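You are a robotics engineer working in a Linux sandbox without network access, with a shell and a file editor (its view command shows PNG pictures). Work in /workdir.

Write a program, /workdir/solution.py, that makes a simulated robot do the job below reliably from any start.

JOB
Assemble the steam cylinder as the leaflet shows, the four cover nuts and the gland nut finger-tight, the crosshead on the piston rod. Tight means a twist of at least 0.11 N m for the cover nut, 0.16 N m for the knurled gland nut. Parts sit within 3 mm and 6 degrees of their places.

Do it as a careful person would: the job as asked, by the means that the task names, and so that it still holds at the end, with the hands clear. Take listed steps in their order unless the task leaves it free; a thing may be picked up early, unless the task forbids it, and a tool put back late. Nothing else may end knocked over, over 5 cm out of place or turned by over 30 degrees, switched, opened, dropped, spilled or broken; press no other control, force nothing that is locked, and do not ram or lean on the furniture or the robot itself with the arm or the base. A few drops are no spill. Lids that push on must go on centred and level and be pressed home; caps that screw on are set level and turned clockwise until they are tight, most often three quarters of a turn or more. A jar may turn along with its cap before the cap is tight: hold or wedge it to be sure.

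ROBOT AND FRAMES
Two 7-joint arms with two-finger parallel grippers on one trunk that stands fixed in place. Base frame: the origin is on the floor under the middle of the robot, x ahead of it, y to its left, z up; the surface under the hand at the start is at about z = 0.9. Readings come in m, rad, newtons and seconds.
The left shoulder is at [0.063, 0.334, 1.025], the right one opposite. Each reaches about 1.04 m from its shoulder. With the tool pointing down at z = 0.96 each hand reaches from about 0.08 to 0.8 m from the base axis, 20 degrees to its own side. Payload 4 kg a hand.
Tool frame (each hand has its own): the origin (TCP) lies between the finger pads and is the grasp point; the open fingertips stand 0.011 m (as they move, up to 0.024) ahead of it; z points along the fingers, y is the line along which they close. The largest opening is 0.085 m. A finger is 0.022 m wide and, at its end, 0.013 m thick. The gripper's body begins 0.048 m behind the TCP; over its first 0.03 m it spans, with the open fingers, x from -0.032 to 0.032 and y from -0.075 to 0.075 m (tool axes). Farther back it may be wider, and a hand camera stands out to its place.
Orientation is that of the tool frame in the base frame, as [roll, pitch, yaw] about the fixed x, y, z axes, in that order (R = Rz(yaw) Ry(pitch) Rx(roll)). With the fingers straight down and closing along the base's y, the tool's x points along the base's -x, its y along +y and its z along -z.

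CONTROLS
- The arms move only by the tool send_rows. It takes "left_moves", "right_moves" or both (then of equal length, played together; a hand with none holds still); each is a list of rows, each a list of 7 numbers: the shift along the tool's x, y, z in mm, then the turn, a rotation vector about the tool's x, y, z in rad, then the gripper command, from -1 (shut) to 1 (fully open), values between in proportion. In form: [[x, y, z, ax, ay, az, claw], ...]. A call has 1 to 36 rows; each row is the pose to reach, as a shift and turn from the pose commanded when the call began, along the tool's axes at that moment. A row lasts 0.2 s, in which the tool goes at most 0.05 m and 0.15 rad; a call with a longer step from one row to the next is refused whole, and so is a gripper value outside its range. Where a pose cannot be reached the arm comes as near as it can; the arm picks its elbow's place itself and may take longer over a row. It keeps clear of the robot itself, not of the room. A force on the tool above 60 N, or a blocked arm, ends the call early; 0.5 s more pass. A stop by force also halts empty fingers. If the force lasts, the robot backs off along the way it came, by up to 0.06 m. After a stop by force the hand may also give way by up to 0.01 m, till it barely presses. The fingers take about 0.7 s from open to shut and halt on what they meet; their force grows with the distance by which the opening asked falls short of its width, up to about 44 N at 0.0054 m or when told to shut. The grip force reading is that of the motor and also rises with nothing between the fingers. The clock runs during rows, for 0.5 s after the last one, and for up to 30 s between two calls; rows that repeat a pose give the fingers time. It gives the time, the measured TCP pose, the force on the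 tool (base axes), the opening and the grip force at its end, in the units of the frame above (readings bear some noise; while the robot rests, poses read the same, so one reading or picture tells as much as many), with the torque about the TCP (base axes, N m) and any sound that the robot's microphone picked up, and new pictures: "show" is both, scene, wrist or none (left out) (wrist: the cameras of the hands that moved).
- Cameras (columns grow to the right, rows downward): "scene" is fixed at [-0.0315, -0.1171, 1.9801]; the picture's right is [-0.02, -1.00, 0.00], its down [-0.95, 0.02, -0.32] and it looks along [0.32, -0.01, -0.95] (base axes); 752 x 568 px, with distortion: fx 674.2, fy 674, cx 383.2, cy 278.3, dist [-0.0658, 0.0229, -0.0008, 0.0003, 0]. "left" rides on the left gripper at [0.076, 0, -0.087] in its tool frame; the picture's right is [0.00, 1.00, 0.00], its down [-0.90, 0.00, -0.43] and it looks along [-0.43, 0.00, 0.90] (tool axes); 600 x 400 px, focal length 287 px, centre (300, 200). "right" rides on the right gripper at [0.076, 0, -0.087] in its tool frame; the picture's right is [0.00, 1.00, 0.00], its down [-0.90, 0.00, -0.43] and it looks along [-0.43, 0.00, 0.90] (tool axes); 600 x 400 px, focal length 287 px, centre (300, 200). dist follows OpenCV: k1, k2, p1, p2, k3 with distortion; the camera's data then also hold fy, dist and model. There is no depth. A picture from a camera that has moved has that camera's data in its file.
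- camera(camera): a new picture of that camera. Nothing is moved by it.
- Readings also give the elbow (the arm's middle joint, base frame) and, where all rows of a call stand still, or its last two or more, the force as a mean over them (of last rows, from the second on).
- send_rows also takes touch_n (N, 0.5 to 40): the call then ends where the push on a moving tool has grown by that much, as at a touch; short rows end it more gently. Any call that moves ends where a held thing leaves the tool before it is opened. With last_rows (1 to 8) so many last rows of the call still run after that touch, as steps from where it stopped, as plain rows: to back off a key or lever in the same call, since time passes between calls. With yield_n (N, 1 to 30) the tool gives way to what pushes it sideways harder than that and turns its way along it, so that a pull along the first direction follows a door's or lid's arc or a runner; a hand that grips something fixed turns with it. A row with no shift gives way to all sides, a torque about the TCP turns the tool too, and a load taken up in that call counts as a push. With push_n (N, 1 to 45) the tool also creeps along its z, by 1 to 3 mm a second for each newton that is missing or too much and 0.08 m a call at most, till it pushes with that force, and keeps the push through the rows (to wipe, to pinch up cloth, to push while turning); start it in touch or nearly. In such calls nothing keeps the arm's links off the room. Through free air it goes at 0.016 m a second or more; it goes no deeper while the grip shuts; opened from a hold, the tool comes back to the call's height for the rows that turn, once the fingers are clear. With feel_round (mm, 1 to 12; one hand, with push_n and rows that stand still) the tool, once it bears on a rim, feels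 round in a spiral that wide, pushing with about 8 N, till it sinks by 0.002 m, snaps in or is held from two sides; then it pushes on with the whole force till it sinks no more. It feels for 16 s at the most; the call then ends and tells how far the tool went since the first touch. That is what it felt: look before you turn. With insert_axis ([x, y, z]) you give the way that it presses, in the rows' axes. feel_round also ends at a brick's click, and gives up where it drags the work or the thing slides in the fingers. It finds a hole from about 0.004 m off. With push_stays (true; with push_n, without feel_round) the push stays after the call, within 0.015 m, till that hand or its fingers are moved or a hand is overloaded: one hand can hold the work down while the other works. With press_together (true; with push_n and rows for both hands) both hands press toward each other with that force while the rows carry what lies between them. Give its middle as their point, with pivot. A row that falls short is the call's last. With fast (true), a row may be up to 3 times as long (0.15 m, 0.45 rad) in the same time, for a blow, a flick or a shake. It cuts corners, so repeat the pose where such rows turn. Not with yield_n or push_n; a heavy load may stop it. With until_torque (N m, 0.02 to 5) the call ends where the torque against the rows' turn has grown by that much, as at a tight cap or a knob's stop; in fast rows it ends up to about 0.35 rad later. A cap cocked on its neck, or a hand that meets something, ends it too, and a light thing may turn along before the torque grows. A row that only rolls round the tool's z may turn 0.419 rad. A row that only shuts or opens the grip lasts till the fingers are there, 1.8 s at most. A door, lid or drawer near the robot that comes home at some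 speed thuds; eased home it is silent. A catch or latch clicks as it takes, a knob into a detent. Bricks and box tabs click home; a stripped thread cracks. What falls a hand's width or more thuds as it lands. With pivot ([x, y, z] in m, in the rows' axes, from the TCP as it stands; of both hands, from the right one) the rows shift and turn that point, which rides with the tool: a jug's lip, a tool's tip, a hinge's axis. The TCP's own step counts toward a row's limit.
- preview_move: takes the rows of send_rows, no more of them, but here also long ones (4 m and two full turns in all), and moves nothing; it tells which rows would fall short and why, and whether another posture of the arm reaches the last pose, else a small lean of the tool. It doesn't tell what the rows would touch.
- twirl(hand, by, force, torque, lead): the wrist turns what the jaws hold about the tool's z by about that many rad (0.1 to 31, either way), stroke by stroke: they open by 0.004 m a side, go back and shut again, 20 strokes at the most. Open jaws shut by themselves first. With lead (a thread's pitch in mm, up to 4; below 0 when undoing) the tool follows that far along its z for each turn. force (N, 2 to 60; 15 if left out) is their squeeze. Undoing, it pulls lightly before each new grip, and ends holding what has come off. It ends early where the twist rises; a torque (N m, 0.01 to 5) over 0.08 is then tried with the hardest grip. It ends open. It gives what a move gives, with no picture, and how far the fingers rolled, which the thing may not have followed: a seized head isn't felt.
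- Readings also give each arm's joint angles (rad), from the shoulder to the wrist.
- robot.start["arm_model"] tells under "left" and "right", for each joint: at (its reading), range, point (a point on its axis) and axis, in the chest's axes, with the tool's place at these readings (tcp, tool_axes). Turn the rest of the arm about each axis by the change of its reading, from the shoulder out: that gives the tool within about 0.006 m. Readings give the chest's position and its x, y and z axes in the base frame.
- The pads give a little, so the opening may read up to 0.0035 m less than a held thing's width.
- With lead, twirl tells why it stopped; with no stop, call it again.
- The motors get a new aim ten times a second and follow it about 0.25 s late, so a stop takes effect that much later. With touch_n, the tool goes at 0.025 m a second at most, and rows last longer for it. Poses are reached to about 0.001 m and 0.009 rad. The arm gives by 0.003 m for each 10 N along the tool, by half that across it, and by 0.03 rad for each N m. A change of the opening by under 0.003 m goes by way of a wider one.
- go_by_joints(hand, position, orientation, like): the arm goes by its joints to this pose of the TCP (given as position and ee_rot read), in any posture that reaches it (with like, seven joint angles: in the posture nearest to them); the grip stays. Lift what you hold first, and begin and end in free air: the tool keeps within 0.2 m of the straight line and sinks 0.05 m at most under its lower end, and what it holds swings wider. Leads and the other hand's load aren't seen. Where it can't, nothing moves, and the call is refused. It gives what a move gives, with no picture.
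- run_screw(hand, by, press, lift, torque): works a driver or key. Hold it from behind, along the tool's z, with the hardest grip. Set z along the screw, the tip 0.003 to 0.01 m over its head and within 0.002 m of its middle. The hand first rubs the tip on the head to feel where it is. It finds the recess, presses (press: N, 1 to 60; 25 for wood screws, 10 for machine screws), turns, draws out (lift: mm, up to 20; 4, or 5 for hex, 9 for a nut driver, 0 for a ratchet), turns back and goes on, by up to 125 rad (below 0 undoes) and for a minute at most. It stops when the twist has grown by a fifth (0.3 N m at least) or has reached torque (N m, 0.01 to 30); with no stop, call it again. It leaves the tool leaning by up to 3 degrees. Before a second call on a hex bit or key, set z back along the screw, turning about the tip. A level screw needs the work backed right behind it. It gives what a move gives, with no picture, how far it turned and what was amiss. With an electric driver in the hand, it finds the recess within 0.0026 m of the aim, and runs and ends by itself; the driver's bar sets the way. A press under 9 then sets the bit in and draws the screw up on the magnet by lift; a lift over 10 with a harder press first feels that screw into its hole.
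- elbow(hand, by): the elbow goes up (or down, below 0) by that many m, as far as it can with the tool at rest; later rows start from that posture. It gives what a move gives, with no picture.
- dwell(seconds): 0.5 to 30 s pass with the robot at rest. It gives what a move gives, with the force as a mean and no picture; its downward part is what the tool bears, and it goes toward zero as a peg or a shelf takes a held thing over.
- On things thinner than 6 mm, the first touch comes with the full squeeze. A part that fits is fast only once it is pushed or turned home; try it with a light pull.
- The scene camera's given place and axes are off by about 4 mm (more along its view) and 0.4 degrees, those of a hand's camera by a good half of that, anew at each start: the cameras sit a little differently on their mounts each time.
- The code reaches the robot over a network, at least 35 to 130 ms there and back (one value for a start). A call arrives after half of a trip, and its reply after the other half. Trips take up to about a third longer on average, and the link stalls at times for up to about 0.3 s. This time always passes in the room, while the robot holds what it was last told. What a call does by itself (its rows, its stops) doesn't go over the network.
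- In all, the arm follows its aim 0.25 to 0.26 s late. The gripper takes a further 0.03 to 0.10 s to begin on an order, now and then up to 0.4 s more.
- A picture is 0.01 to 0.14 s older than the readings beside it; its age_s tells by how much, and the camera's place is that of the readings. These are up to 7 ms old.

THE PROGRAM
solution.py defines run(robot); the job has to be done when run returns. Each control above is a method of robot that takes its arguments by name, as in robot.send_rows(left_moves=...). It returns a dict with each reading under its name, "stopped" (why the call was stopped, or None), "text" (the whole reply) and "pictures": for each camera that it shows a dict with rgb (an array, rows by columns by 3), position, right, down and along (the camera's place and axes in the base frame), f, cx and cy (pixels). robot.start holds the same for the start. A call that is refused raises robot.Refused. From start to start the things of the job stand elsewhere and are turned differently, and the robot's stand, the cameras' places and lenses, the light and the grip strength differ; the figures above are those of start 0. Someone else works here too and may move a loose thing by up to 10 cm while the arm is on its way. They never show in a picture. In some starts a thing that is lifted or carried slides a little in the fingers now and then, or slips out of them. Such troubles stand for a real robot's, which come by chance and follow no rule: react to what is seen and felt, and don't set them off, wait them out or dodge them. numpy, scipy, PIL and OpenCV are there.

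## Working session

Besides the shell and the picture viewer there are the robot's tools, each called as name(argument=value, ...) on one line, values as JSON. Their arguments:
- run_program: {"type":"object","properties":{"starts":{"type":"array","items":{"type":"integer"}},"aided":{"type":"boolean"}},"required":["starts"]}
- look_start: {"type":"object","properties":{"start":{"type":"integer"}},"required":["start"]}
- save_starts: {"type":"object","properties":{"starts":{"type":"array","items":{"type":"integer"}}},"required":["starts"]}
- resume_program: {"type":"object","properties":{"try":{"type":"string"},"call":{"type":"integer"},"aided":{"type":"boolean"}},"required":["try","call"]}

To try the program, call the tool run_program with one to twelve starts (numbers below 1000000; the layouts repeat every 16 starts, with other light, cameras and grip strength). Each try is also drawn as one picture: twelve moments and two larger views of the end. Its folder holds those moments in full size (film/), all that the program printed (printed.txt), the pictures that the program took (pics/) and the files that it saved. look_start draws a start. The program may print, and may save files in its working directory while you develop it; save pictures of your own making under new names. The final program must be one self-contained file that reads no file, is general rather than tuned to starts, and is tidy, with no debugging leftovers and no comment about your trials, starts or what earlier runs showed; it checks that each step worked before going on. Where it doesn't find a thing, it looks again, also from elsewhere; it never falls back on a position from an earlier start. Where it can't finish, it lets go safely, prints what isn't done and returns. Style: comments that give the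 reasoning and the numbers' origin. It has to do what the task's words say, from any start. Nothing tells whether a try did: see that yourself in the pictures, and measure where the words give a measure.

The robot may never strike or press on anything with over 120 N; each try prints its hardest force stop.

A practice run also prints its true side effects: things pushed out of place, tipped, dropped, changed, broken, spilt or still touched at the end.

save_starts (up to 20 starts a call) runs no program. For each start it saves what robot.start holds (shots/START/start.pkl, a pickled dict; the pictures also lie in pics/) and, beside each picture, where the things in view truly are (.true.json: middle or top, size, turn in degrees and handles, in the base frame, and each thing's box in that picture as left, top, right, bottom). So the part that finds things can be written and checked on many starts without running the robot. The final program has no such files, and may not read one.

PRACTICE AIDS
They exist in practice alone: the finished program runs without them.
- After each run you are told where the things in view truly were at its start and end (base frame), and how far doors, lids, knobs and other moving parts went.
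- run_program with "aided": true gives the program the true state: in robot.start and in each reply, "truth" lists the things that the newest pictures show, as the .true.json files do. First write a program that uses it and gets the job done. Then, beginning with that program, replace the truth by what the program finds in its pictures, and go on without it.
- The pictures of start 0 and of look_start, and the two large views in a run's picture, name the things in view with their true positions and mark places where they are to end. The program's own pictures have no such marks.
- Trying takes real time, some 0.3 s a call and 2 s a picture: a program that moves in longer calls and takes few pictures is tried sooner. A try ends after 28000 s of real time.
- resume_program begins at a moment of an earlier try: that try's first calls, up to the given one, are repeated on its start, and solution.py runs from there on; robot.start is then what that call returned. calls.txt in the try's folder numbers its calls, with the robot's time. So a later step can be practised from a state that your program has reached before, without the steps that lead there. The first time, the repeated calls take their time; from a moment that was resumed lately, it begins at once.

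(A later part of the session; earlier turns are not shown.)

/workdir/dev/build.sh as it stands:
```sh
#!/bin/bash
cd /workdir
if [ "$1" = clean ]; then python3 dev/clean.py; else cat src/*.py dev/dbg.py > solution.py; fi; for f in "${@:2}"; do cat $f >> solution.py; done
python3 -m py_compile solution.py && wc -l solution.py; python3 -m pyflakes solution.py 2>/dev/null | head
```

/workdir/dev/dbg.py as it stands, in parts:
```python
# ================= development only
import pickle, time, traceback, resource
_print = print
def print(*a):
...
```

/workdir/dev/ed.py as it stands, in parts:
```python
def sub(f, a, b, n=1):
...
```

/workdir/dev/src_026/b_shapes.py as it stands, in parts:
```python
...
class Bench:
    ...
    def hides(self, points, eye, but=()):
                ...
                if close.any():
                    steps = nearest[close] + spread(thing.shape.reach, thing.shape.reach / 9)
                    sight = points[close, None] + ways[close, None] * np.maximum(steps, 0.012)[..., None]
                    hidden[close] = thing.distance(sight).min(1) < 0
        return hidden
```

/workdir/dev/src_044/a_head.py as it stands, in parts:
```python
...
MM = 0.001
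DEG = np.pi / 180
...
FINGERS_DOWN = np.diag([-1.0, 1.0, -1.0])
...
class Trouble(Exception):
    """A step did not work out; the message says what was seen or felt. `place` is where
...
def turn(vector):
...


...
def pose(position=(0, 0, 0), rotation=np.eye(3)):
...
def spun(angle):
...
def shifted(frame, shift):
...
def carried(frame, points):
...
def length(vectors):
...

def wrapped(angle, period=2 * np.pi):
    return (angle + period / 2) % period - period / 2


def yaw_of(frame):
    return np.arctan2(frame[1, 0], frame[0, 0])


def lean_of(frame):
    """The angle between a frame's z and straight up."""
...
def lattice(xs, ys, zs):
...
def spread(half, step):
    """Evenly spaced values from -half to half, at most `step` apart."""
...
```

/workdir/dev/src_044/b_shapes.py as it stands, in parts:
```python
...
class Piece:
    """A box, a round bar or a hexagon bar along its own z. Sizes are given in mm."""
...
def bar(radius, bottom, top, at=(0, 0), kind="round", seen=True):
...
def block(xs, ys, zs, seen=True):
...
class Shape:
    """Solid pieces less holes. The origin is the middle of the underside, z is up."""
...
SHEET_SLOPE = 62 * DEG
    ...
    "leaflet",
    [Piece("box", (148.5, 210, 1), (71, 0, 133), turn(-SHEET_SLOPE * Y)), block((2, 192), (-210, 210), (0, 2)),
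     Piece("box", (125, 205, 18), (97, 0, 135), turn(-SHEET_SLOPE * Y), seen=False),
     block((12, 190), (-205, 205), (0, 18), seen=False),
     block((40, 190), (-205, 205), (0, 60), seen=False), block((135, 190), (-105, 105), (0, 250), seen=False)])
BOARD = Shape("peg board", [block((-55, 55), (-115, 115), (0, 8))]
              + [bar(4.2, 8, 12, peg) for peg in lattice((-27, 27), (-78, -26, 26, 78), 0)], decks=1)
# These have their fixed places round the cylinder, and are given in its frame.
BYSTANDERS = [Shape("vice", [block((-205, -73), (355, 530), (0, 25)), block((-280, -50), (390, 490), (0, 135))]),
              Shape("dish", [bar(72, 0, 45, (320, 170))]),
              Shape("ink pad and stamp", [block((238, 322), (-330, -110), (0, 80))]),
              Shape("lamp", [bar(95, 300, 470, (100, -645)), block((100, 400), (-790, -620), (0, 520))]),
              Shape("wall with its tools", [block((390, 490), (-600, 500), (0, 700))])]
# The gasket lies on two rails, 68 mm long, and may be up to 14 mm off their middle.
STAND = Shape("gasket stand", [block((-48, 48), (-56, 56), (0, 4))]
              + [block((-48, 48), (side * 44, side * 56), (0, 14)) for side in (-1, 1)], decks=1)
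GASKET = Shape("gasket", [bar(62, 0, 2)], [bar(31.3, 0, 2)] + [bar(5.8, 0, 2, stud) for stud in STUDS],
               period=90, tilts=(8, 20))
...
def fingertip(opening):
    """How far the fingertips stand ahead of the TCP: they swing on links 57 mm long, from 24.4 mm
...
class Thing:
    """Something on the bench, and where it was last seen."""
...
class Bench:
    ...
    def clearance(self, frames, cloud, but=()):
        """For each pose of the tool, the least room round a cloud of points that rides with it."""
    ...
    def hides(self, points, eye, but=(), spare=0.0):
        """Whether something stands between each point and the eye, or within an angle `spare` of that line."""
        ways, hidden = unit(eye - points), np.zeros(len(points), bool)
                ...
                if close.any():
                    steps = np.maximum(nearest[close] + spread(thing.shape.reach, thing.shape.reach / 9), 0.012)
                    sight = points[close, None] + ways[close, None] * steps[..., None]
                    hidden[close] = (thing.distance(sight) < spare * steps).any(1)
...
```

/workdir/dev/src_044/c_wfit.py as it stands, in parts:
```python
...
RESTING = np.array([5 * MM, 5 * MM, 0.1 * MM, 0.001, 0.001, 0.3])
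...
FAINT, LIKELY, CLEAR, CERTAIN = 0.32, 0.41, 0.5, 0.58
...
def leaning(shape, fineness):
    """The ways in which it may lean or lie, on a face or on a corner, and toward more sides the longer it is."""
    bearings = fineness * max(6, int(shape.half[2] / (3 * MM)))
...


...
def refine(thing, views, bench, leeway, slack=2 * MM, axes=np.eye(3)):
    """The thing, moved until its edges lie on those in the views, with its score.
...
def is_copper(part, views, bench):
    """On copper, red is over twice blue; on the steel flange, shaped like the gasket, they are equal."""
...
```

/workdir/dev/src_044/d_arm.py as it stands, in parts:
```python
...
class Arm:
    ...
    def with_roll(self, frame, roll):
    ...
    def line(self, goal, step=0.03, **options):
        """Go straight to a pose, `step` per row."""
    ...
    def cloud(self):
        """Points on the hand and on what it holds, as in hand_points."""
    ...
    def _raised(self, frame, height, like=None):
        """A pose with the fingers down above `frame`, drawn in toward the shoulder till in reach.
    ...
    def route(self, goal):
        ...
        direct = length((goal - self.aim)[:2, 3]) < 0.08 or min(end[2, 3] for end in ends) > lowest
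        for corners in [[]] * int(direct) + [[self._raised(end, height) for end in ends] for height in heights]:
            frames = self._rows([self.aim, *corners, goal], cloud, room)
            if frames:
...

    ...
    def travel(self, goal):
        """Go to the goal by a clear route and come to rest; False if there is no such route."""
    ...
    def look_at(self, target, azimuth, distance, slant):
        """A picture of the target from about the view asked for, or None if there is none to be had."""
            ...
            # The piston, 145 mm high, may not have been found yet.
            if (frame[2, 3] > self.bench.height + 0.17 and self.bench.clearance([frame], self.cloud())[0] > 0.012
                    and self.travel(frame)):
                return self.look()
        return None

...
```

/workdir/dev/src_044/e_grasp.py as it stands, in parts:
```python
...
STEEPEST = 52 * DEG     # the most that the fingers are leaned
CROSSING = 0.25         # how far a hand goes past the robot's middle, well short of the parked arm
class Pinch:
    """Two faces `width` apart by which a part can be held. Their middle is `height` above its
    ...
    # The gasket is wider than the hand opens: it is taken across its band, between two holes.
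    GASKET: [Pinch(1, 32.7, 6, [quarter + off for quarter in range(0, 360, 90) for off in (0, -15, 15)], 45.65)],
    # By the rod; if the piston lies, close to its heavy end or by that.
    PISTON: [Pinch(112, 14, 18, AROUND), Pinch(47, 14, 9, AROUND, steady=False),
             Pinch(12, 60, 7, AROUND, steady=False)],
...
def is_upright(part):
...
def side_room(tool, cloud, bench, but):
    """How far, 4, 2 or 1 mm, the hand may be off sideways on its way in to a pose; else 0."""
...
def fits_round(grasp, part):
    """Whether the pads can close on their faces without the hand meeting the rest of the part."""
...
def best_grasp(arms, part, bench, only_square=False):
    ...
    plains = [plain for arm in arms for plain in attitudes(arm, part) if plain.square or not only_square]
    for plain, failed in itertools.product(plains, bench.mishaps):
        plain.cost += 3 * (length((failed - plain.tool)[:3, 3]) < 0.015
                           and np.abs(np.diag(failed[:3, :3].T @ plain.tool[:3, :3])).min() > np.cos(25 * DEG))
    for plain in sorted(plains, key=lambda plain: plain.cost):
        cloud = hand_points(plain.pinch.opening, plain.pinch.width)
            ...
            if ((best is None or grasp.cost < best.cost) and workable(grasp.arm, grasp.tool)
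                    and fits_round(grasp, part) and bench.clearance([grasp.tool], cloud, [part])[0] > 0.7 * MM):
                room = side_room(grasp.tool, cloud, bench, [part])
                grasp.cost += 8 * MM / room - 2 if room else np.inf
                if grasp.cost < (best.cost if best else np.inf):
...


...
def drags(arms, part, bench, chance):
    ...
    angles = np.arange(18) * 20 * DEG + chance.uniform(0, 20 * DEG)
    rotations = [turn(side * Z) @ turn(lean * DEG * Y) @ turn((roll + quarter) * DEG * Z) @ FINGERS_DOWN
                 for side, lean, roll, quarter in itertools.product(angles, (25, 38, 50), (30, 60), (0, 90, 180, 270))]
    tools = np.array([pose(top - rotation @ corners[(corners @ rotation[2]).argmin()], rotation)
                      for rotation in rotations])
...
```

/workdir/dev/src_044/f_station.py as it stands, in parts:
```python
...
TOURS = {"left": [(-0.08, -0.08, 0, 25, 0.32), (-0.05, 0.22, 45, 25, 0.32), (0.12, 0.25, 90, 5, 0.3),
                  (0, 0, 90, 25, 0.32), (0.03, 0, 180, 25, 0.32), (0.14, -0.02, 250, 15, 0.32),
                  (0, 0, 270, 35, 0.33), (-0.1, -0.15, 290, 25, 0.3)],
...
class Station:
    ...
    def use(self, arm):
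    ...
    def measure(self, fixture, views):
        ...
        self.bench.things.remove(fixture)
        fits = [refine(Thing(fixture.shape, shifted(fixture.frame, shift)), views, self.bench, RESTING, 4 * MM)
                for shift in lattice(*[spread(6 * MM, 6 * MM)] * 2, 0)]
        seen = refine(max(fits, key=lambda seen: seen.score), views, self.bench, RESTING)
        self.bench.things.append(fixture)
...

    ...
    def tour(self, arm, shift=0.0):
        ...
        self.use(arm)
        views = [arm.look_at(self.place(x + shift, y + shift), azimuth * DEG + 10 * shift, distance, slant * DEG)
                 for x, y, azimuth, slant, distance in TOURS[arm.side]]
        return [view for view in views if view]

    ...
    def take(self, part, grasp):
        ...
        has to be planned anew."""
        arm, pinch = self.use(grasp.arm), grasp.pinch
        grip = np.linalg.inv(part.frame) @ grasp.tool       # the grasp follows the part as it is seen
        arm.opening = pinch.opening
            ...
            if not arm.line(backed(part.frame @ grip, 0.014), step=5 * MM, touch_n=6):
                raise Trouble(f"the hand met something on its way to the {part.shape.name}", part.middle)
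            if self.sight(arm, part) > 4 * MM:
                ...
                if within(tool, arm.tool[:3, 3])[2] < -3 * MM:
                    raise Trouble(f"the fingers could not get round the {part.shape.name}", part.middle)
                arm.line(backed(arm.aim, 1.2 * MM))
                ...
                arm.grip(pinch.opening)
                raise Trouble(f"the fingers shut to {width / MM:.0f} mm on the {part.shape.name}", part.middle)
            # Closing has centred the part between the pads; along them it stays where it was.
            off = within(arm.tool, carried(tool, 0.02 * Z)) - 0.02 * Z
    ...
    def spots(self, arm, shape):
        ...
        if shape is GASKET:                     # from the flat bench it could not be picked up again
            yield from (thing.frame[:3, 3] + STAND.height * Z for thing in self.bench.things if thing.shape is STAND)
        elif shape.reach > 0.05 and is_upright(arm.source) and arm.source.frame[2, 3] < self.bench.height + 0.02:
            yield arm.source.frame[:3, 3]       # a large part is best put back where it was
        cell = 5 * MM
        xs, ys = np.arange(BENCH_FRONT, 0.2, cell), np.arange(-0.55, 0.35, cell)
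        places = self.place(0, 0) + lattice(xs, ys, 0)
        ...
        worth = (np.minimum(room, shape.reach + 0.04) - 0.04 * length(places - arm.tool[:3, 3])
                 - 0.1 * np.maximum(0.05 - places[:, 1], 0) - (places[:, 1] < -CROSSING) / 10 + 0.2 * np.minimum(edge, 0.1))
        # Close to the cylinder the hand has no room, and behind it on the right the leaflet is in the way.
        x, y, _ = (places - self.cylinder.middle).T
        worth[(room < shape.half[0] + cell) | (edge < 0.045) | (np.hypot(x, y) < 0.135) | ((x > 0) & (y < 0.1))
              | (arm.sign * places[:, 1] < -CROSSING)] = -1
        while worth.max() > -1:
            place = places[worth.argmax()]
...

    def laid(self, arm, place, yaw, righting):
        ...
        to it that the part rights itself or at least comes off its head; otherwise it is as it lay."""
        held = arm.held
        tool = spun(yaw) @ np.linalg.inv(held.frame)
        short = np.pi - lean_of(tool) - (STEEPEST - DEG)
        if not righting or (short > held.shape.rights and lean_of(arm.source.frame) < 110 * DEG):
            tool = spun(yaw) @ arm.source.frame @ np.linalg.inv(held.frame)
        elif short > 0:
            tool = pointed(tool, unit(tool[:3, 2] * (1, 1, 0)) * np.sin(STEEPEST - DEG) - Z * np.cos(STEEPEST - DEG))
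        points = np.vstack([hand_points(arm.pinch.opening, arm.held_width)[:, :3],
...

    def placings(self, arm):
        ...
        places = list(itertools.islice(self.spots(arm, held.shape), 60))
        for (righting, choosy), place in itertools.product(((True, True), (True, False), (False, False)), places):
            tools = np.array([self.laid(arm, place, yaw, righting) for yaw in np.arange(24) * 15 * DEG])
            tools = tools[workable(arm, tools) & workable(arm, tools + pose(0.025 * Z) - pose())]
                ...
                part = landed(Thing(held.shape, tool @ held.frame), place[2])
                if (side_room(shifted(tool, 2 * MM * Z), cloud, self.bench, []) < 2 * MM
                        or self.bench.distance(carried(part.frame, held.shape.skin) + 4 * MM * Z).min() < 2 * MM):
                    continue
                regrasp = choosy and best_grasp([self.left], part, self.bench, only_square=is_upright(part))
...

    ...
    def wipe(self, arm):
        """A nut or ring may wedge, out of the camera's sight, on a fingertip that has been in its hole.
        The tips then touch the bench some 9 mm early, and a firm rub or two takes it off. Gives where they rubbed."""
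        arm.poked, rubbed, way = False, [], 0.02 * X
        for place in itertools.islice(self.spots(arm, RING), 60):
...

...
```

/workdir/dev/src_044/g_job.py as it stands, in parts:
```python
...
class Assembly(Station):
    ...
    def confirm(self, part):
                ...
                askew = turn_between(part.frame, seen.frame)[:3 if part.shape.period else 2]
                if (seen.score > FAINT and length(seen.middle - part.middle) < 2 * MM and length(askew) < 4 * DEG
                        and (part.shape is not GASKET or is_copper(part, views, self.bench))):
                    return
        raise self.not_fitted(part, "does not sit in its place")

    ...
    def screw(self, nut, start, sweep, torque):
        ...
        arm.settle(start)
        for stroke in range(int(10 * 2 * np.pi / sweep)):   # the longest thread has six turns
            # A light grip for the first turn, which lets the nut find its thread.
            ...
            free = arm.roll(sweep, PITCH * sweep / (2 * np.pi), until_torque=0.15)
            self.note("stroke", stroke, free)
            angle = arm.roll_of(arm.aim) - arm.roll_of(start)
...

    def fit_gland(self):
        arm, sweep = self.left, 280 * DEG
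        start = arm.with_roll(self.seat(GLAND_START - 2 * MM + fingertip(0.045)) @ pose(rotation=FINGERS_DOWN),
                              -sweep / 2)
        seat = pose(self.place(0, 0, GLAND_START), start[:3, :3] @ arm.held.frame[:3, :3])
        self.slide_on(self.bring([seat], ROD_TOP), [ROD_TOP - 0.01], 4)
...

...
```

```bash
cd /workdir && cat > /tmp/e1.py <<'EOF'
exec(open('/workdir/dev/ed.py').read())
helpers='''def wrapped(angle, period=2 * np.pi):
    return (angle + period / 2) % period - period / 2


def yaw_of(frame):
    return np.arctan2(frame[1, 0], frame[0, 0])


'''
sub(A,helpers,'')
s=open('/workdir/dev/dbg.py').read()
s=s.replace("import pickle, time, traceback, resource\n","import pickle, time, traceback, resource\n"+helpers.replace('\n\n\n','\n'),1)
open('/workdir/dev/dbg.py','w').write(s)

sub(B,'''    [Piece("box", (148.5, 210, 1), (71, 0, 133), turn(-SHEET_SLOPE * Y)), block((2, 192), (-210, 210), (0, 2)),
''','''    [Piece("box", (148.5, 210, 1), (71, 0, 133), turn(-SHEET_SLOPE * Y)),       # an A3 sheet on an easel
     block((2, 192), (-210, 210), (0, 2)),
''')
sub(B,'''     block((40, 190), (-205, 205), (0, 60), seen=False), block((135, 190), (-105, 105), (0, 250), seen=False)])
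''','''     block((40, 190), (-205, 205), (0, 60), seen=False),
     block((135, 190), (-105, 105), (0, 250), seen=False)])
''')
sub(B,'''BYSTANDERS = [Shape("vice", [block((-205, -73), (355, 530), (0, 25)), block((-280, -50), (390, 490), (0, 135))]),
              Shape("dish", [bar(72, 0, 45, (320, 170))]),
              Shape("ink pad and stamp", [block((238, 322), (-330, -110), (0, 80))]),
              Shape("lamp", [bar(95, 300, 470, (100, -645)), block((100, 400), (-790, -620), (0, 520))]),
              Shape("wall with its tools", [block((390, 490), (-600, 500), (0, 700))])]
''','''BYSTANDERS = [
    Shape("vice", [block((-205, -73), (355, 530), (0, 25)), block((-280, -50), (390, 490), (0, 135))]),
    Shape("dish", [bar(72, 0, 45, (320, 170))]),
    Shape("ink pad and stamp", [block((238, 322), (-330, -110), (0, 80))]),
    Shape("lamp", [bar(95, 300, 470, (100, -645)), block((100, 400), (-790, -620), (0, 520))]),
    Shape("wall with its tools", [block((390, 490), (-600, 500), (0, 700))])]
''')
sub(B,'''"""Whether something stands between each point and the eye, or within an angle `spare` of that line."""''',
      '''"""Whether something stands on the line from each point to the eye, or within `spare` rad of it."""''')
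sub(B,'''                    steps = np.maximum(nearest[close] + spread(thing.shape.reach, thing.shape.reach / 9), 0.012)
''','''                    steps = nearest[close] + spread(thing.shape.reach, thing.shape.reach / 9)
                    steps = np.maximum(steps, 0.012)        # what it rests on does not hide it
''')
sub(W,'''"""The ways in which it may lean or lie, on a face or on a corner, and toward more sides the longer it is."""''',
      '''"""The ways in which it may lean or lie, on a face or a corner; toward more sides the longer it is."""''')
sub(D,'''        for corners in [[]] * int(direct) + [[self._raised(end, height) for end in ends] for height in heights]:
''','''        arches = [[self._raised(end, height) for end in ends] for height in heights]
        for corners in [[]] + arches if direct else arches:
''')
sub(D,'''            if (frame[2, 3] > self.bench.height + 0.17 and self.bench.clearance([frame], self.cloud())[0] > 0.012
                    and self.travel(frame)):
''','''            if (frame[2, 3] > self.bench.height + 0.17
                    and self.bench.clearance([frame], self.cloud())[0] > 0.012 and self.travel(frame)):
''')
sub(E,'''    GASKET: [Pinch(1, 32.7, 6, [quarter + off for quarter in range(0, 360, 90) for off in (0, -15, 15)], 45.65)],
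''','''    GASKET: [Pinch(1, 32.7, 6, [quarter + off for quarter in range(0, 360, 90) for off in (0, -15, 15)],
                   radius=45.65)],
''')
sub(E,'''    for plain, failed in itertools.product(plains, bench.mishaps):
        plain.cost += 3 * (length((failed - plain.tool)[:3, 3]) < 0.015
                           and np.abs(np.diag(failed[:3, :3].T @ plain.tool[:3, :3])).min() > np.cos(25 * DEG))
''','''    for plain, failed in itertools.product(plains, bench.mishaps):      # try another way after a failure
        alike = np.abs(np.diag(failed[:3, :3].T @ plain.tool[:3, :3])).min() > np.cos(25 * DEG)
        plain.cost += 3 * (alike and length((failed - plain.tool)[:3, 3]) < 0.015)
''')
sub(E,'''                    and fits_round(grasp, part) and bench.clearance([grasp.tool], cloud, [part])[0] > 0.7 * MM):
''','''                    and fits_round(grasp, part)
                    and bench.clearance([grasp.tool], cloud, [part])[0] > 0.7 * MM):
''')
sub(E,'''    rotations = [turn(side * Z) @ turn(lean * DEG * Y) @ turn((roll + quarter) * DEG * Z) @ FINGERS_DOWN
                 for side, lean, roll, quarter in itertools.product(angles, (25, 38, 50), (30, 60), (0, 90, 180, 270))]
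''','''    rolls = [aslant + quarter for aslant in (30, 60) for quarter in range(0, 360, 90)]
    rotations = [turn(side * Z) @ turn(lean * DEG * Y) @ turn(roll * DEG * Z) @ FINGERS_DOWN
                 for side, lean, roll in itertools.product(angles, (25, 38, 50), rolls)]
''')
sub(F,'''        fits = [refine(Thing(fixture.shape, shifted(fixture.frame, shift)), views, self.bench, RESTING, 4 * MM)
                for shift in lattice(*[spread(6 * MM, 6 * MM)] * 2, 0)]
''','''        guesses = [shifted(fixture.frame, shift) for shift in lattice(*[spread(6 * MM, 6 * MM)] * 2, 0)]
        fits = [refine(Thing(fixture.shape, guess), views, self.bench, RESTING, 4 * MM) for guess in guesses]
''')
sub(F,'''        views = [arm.look_at(self.place(x + shift, y + shift), azimuth * DEG + 10 * shift, distance, slant * DEG)
                 for x, y, azimuth, slant, distance in TOURS[arm.side]]
''','''        views = [arm.look_at(self.place(x + shift, y + shift), azimuth * DEG + 10 * shift, distance,
                             slant * DEG) for x, y, azimuth, slant, distance in TOURS[arm.side]]
''')
sub(F,'''                raise Trouble(f"the fingers shut to {width / MM:.0f} mm on the {part.shape.name}", part.middle)
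''','''                raise Trouble(f"the fingers shut to {width / MM:.0f} mm on the {name}", part.middle)
''')
sub(F,'''        arm, pinch = self.use(grasp.arm), grasp.pinch
''','''        arm, pinch, name = self.use(grasp.arm), grasp.pinch, part.shape.name
''')
sub(F,'''on its way to the {part.shape.name}"''','''on its way to the {name}"''')
sub(F,'''could not get round the {part.shape.name}"''','''could not get round the {name}"''')
sub(F,'''            yield from (thing.frame[:3, 3] + STAND.height * Z for thing in self.bench.things if thing.shape is STAND)
        elif shape.reach > 0.05 and is_upright(arm.source) and arm.source.frame[2, 3] < self.bench.height + 0.02:
''','''            yield from (thing.frame[:3, 3] + STAND.height * Z
                        for thing in self.bench.things if thing.shape is STAND)
        elif (shape.reach > 0.05 and is_upright(arm.source)
              and arm.source.frame[2, 3] < self.bench.height + 0.02):
''')
sub(F,'''                 - 0.1 * np.maximum(0.05 - places[:, 1], 0) - (places[:, 1] < -CROSSING) / 10 + 0.2 * np.minimum(edge, 0.1))
''','''                 - 0.1 * np.maximum(0.05 - places[:, 1], 0) - (places[:, 1] < -CROSSING) / 10
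                 + 0.2 * np.minimum(edge, 0.1))
''')
sub(F,'''        worth[(room < shape.half[0] + cell) | (edge < 0.045) | (np.hypot(x, y) < 0.135) | ((x > 0) & (y < 0.1))
              | (arm.sign * places[:, 1] < -CROSSING)] = -1
''','''        worth[(np.hypot(x, y) < 0.135) | ((x > 0) & (y < 0.1))] = -1
        worth[(room < shape.half[0] + cell) | (edge < 0.045) | (arm.sign * places[:, 1] < -CROSSING)] = -1
''')
sub(F,'''        held = arm.held
        tool = spun(yaw) @ np.linalg.inv(held.frame)
        short = np.pi - lean_of(tool) - (STEEPEST - DEG)
''','''        held, steepest = arm.held, STEEPEST - DEG
        tool = spun(yaw) @ np.linalg.inv(held.frame)
        short = np.pi - lean_of(tool) - steepest
''')
sub(F,'''np.sin(STEEPEST - DEG) - Z * np.cos(STEEPEST - DEG))''','''np.sin(steepest) - Z * np.cos(steepest))''')
sub(F,'''        for (righting, choosy), place in itertools.product(((True, True), (True, False), (False, False)), places):
''','''        demands = (True, True), (True, False), (False, False)
        for (righting, choosy), place in itertools.product(demands, places):
''')
sub(F,'''                if (side_room(shifted(tool, 2 * MM * Z), cloud, self.bench, []) < 2 * MM
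                        or self.bench.distance(carried(part.frame, held.shape.skin) + 4 * MM * Z).min() < 2 * MM):
''','''                body = carried(part.frame, held.shape.skin) + 4 * MM * Z
                if (side_room(shifted(tool, 2 * MM * Z), cloud, self.bench, []) < 2 * MM
                        or self.bench.distance(body).min() < 2 * MM):
''')
sub(F,'''        The tips then touch the bench some 9 mm early, and a firm rub or two takes it off. Gives where they rubbed."""''',
'''        The tips then touch the bench some 9 mm early, and a firm rub or two takes it off.
        Gives the places where they rubbed."""''')
sub(G,'''                if (seen.score > FAINT and length(seen.middle - part.middle) < 2 * MM and length(askew) < 4 * DEG
                        and (part.shape is not GASKET or is_copper(part, views, self.bench))):
                    return
''','''                placed = length(seen.middle - part.middle) < 2 * MM and length(askew) < 4 * DEG
                if (seen.score > FAINT and placed
                        and (part.shape is not GASKET or is_copper(part, views, self.bench))):
                    return
''')
sub(G,'''        start = arm.with_roll(self.seat(GLAND_START - 2 * MM + fingertip(0.045)) @ pose(rotation=FINGERS_DOWN),
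                              -sweep / 2)
''','''        around = self.seat(GLAND_START - 2 * MM + fingertip(0.045)) @ pose(rotation=FINGERS_DOWN)
        start = arm.with_roll(around, -sweep / 2)
''')
sub(G,'''    def fit_gland(self):
''','''    def fit_gland(self):
        """Nothing is in the fingers' way up here, so each stroke takes most of the wrist's range."""
''')
EOF
python3 /tmp/e1.py && sed -i 's/for stroke in range(int(10 \* 2 \* np.pi \/ sweep)):   # the/for _ in range(int(10 * 2 * np.pi \/ sweep)):        # the/; s/self.note("stroke", stroke, free)/self.note("stroke", _, free)/' src/g_job.py && dev/build.sh clean; grep -n "wrapped\|yaw_of" dev/*.py | grep -v dbg | cut -c1-80 | head
```

```text
unused: ['run']
attrs never read: set()
2069 lines; >110: 0 >100: 159
2068 solution.py
dev/sol_030.py:87:def wrapped(angle, period=2 * np.pi):
dev/sol_030.py:91:def yaw_of(frame):
dev/sol_030.py:2032:    return f"true-est {(t['centre'] - thing.middle) / MM} ti
dev/sol_030.py:2068:wrap(Station, 'survey', lambda j, r: log('survey', j.cylinde
dev/t_all.py:11:            out+=f' {f.score:.2f}'+('BAD' if d[0]>.003 or abs(le
dev/t_big.py:6:        print(n,f'{name:9}',((r[0].frame[:3,3]-true)*1000).round(
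dev/t_big.py:15:        r=search(sh,attitudes([0,22,45,67] if sh is not PISTON e
dev/t_leaf.py:23:    def rel(t): return f'{((t[0].middle-cyl[:3,3])/MM).round()[
dev/t_leaf2.py:7:    def rel(t): return f'{((t[0].middle-cyl[:3,3])/MM).round(1)
```

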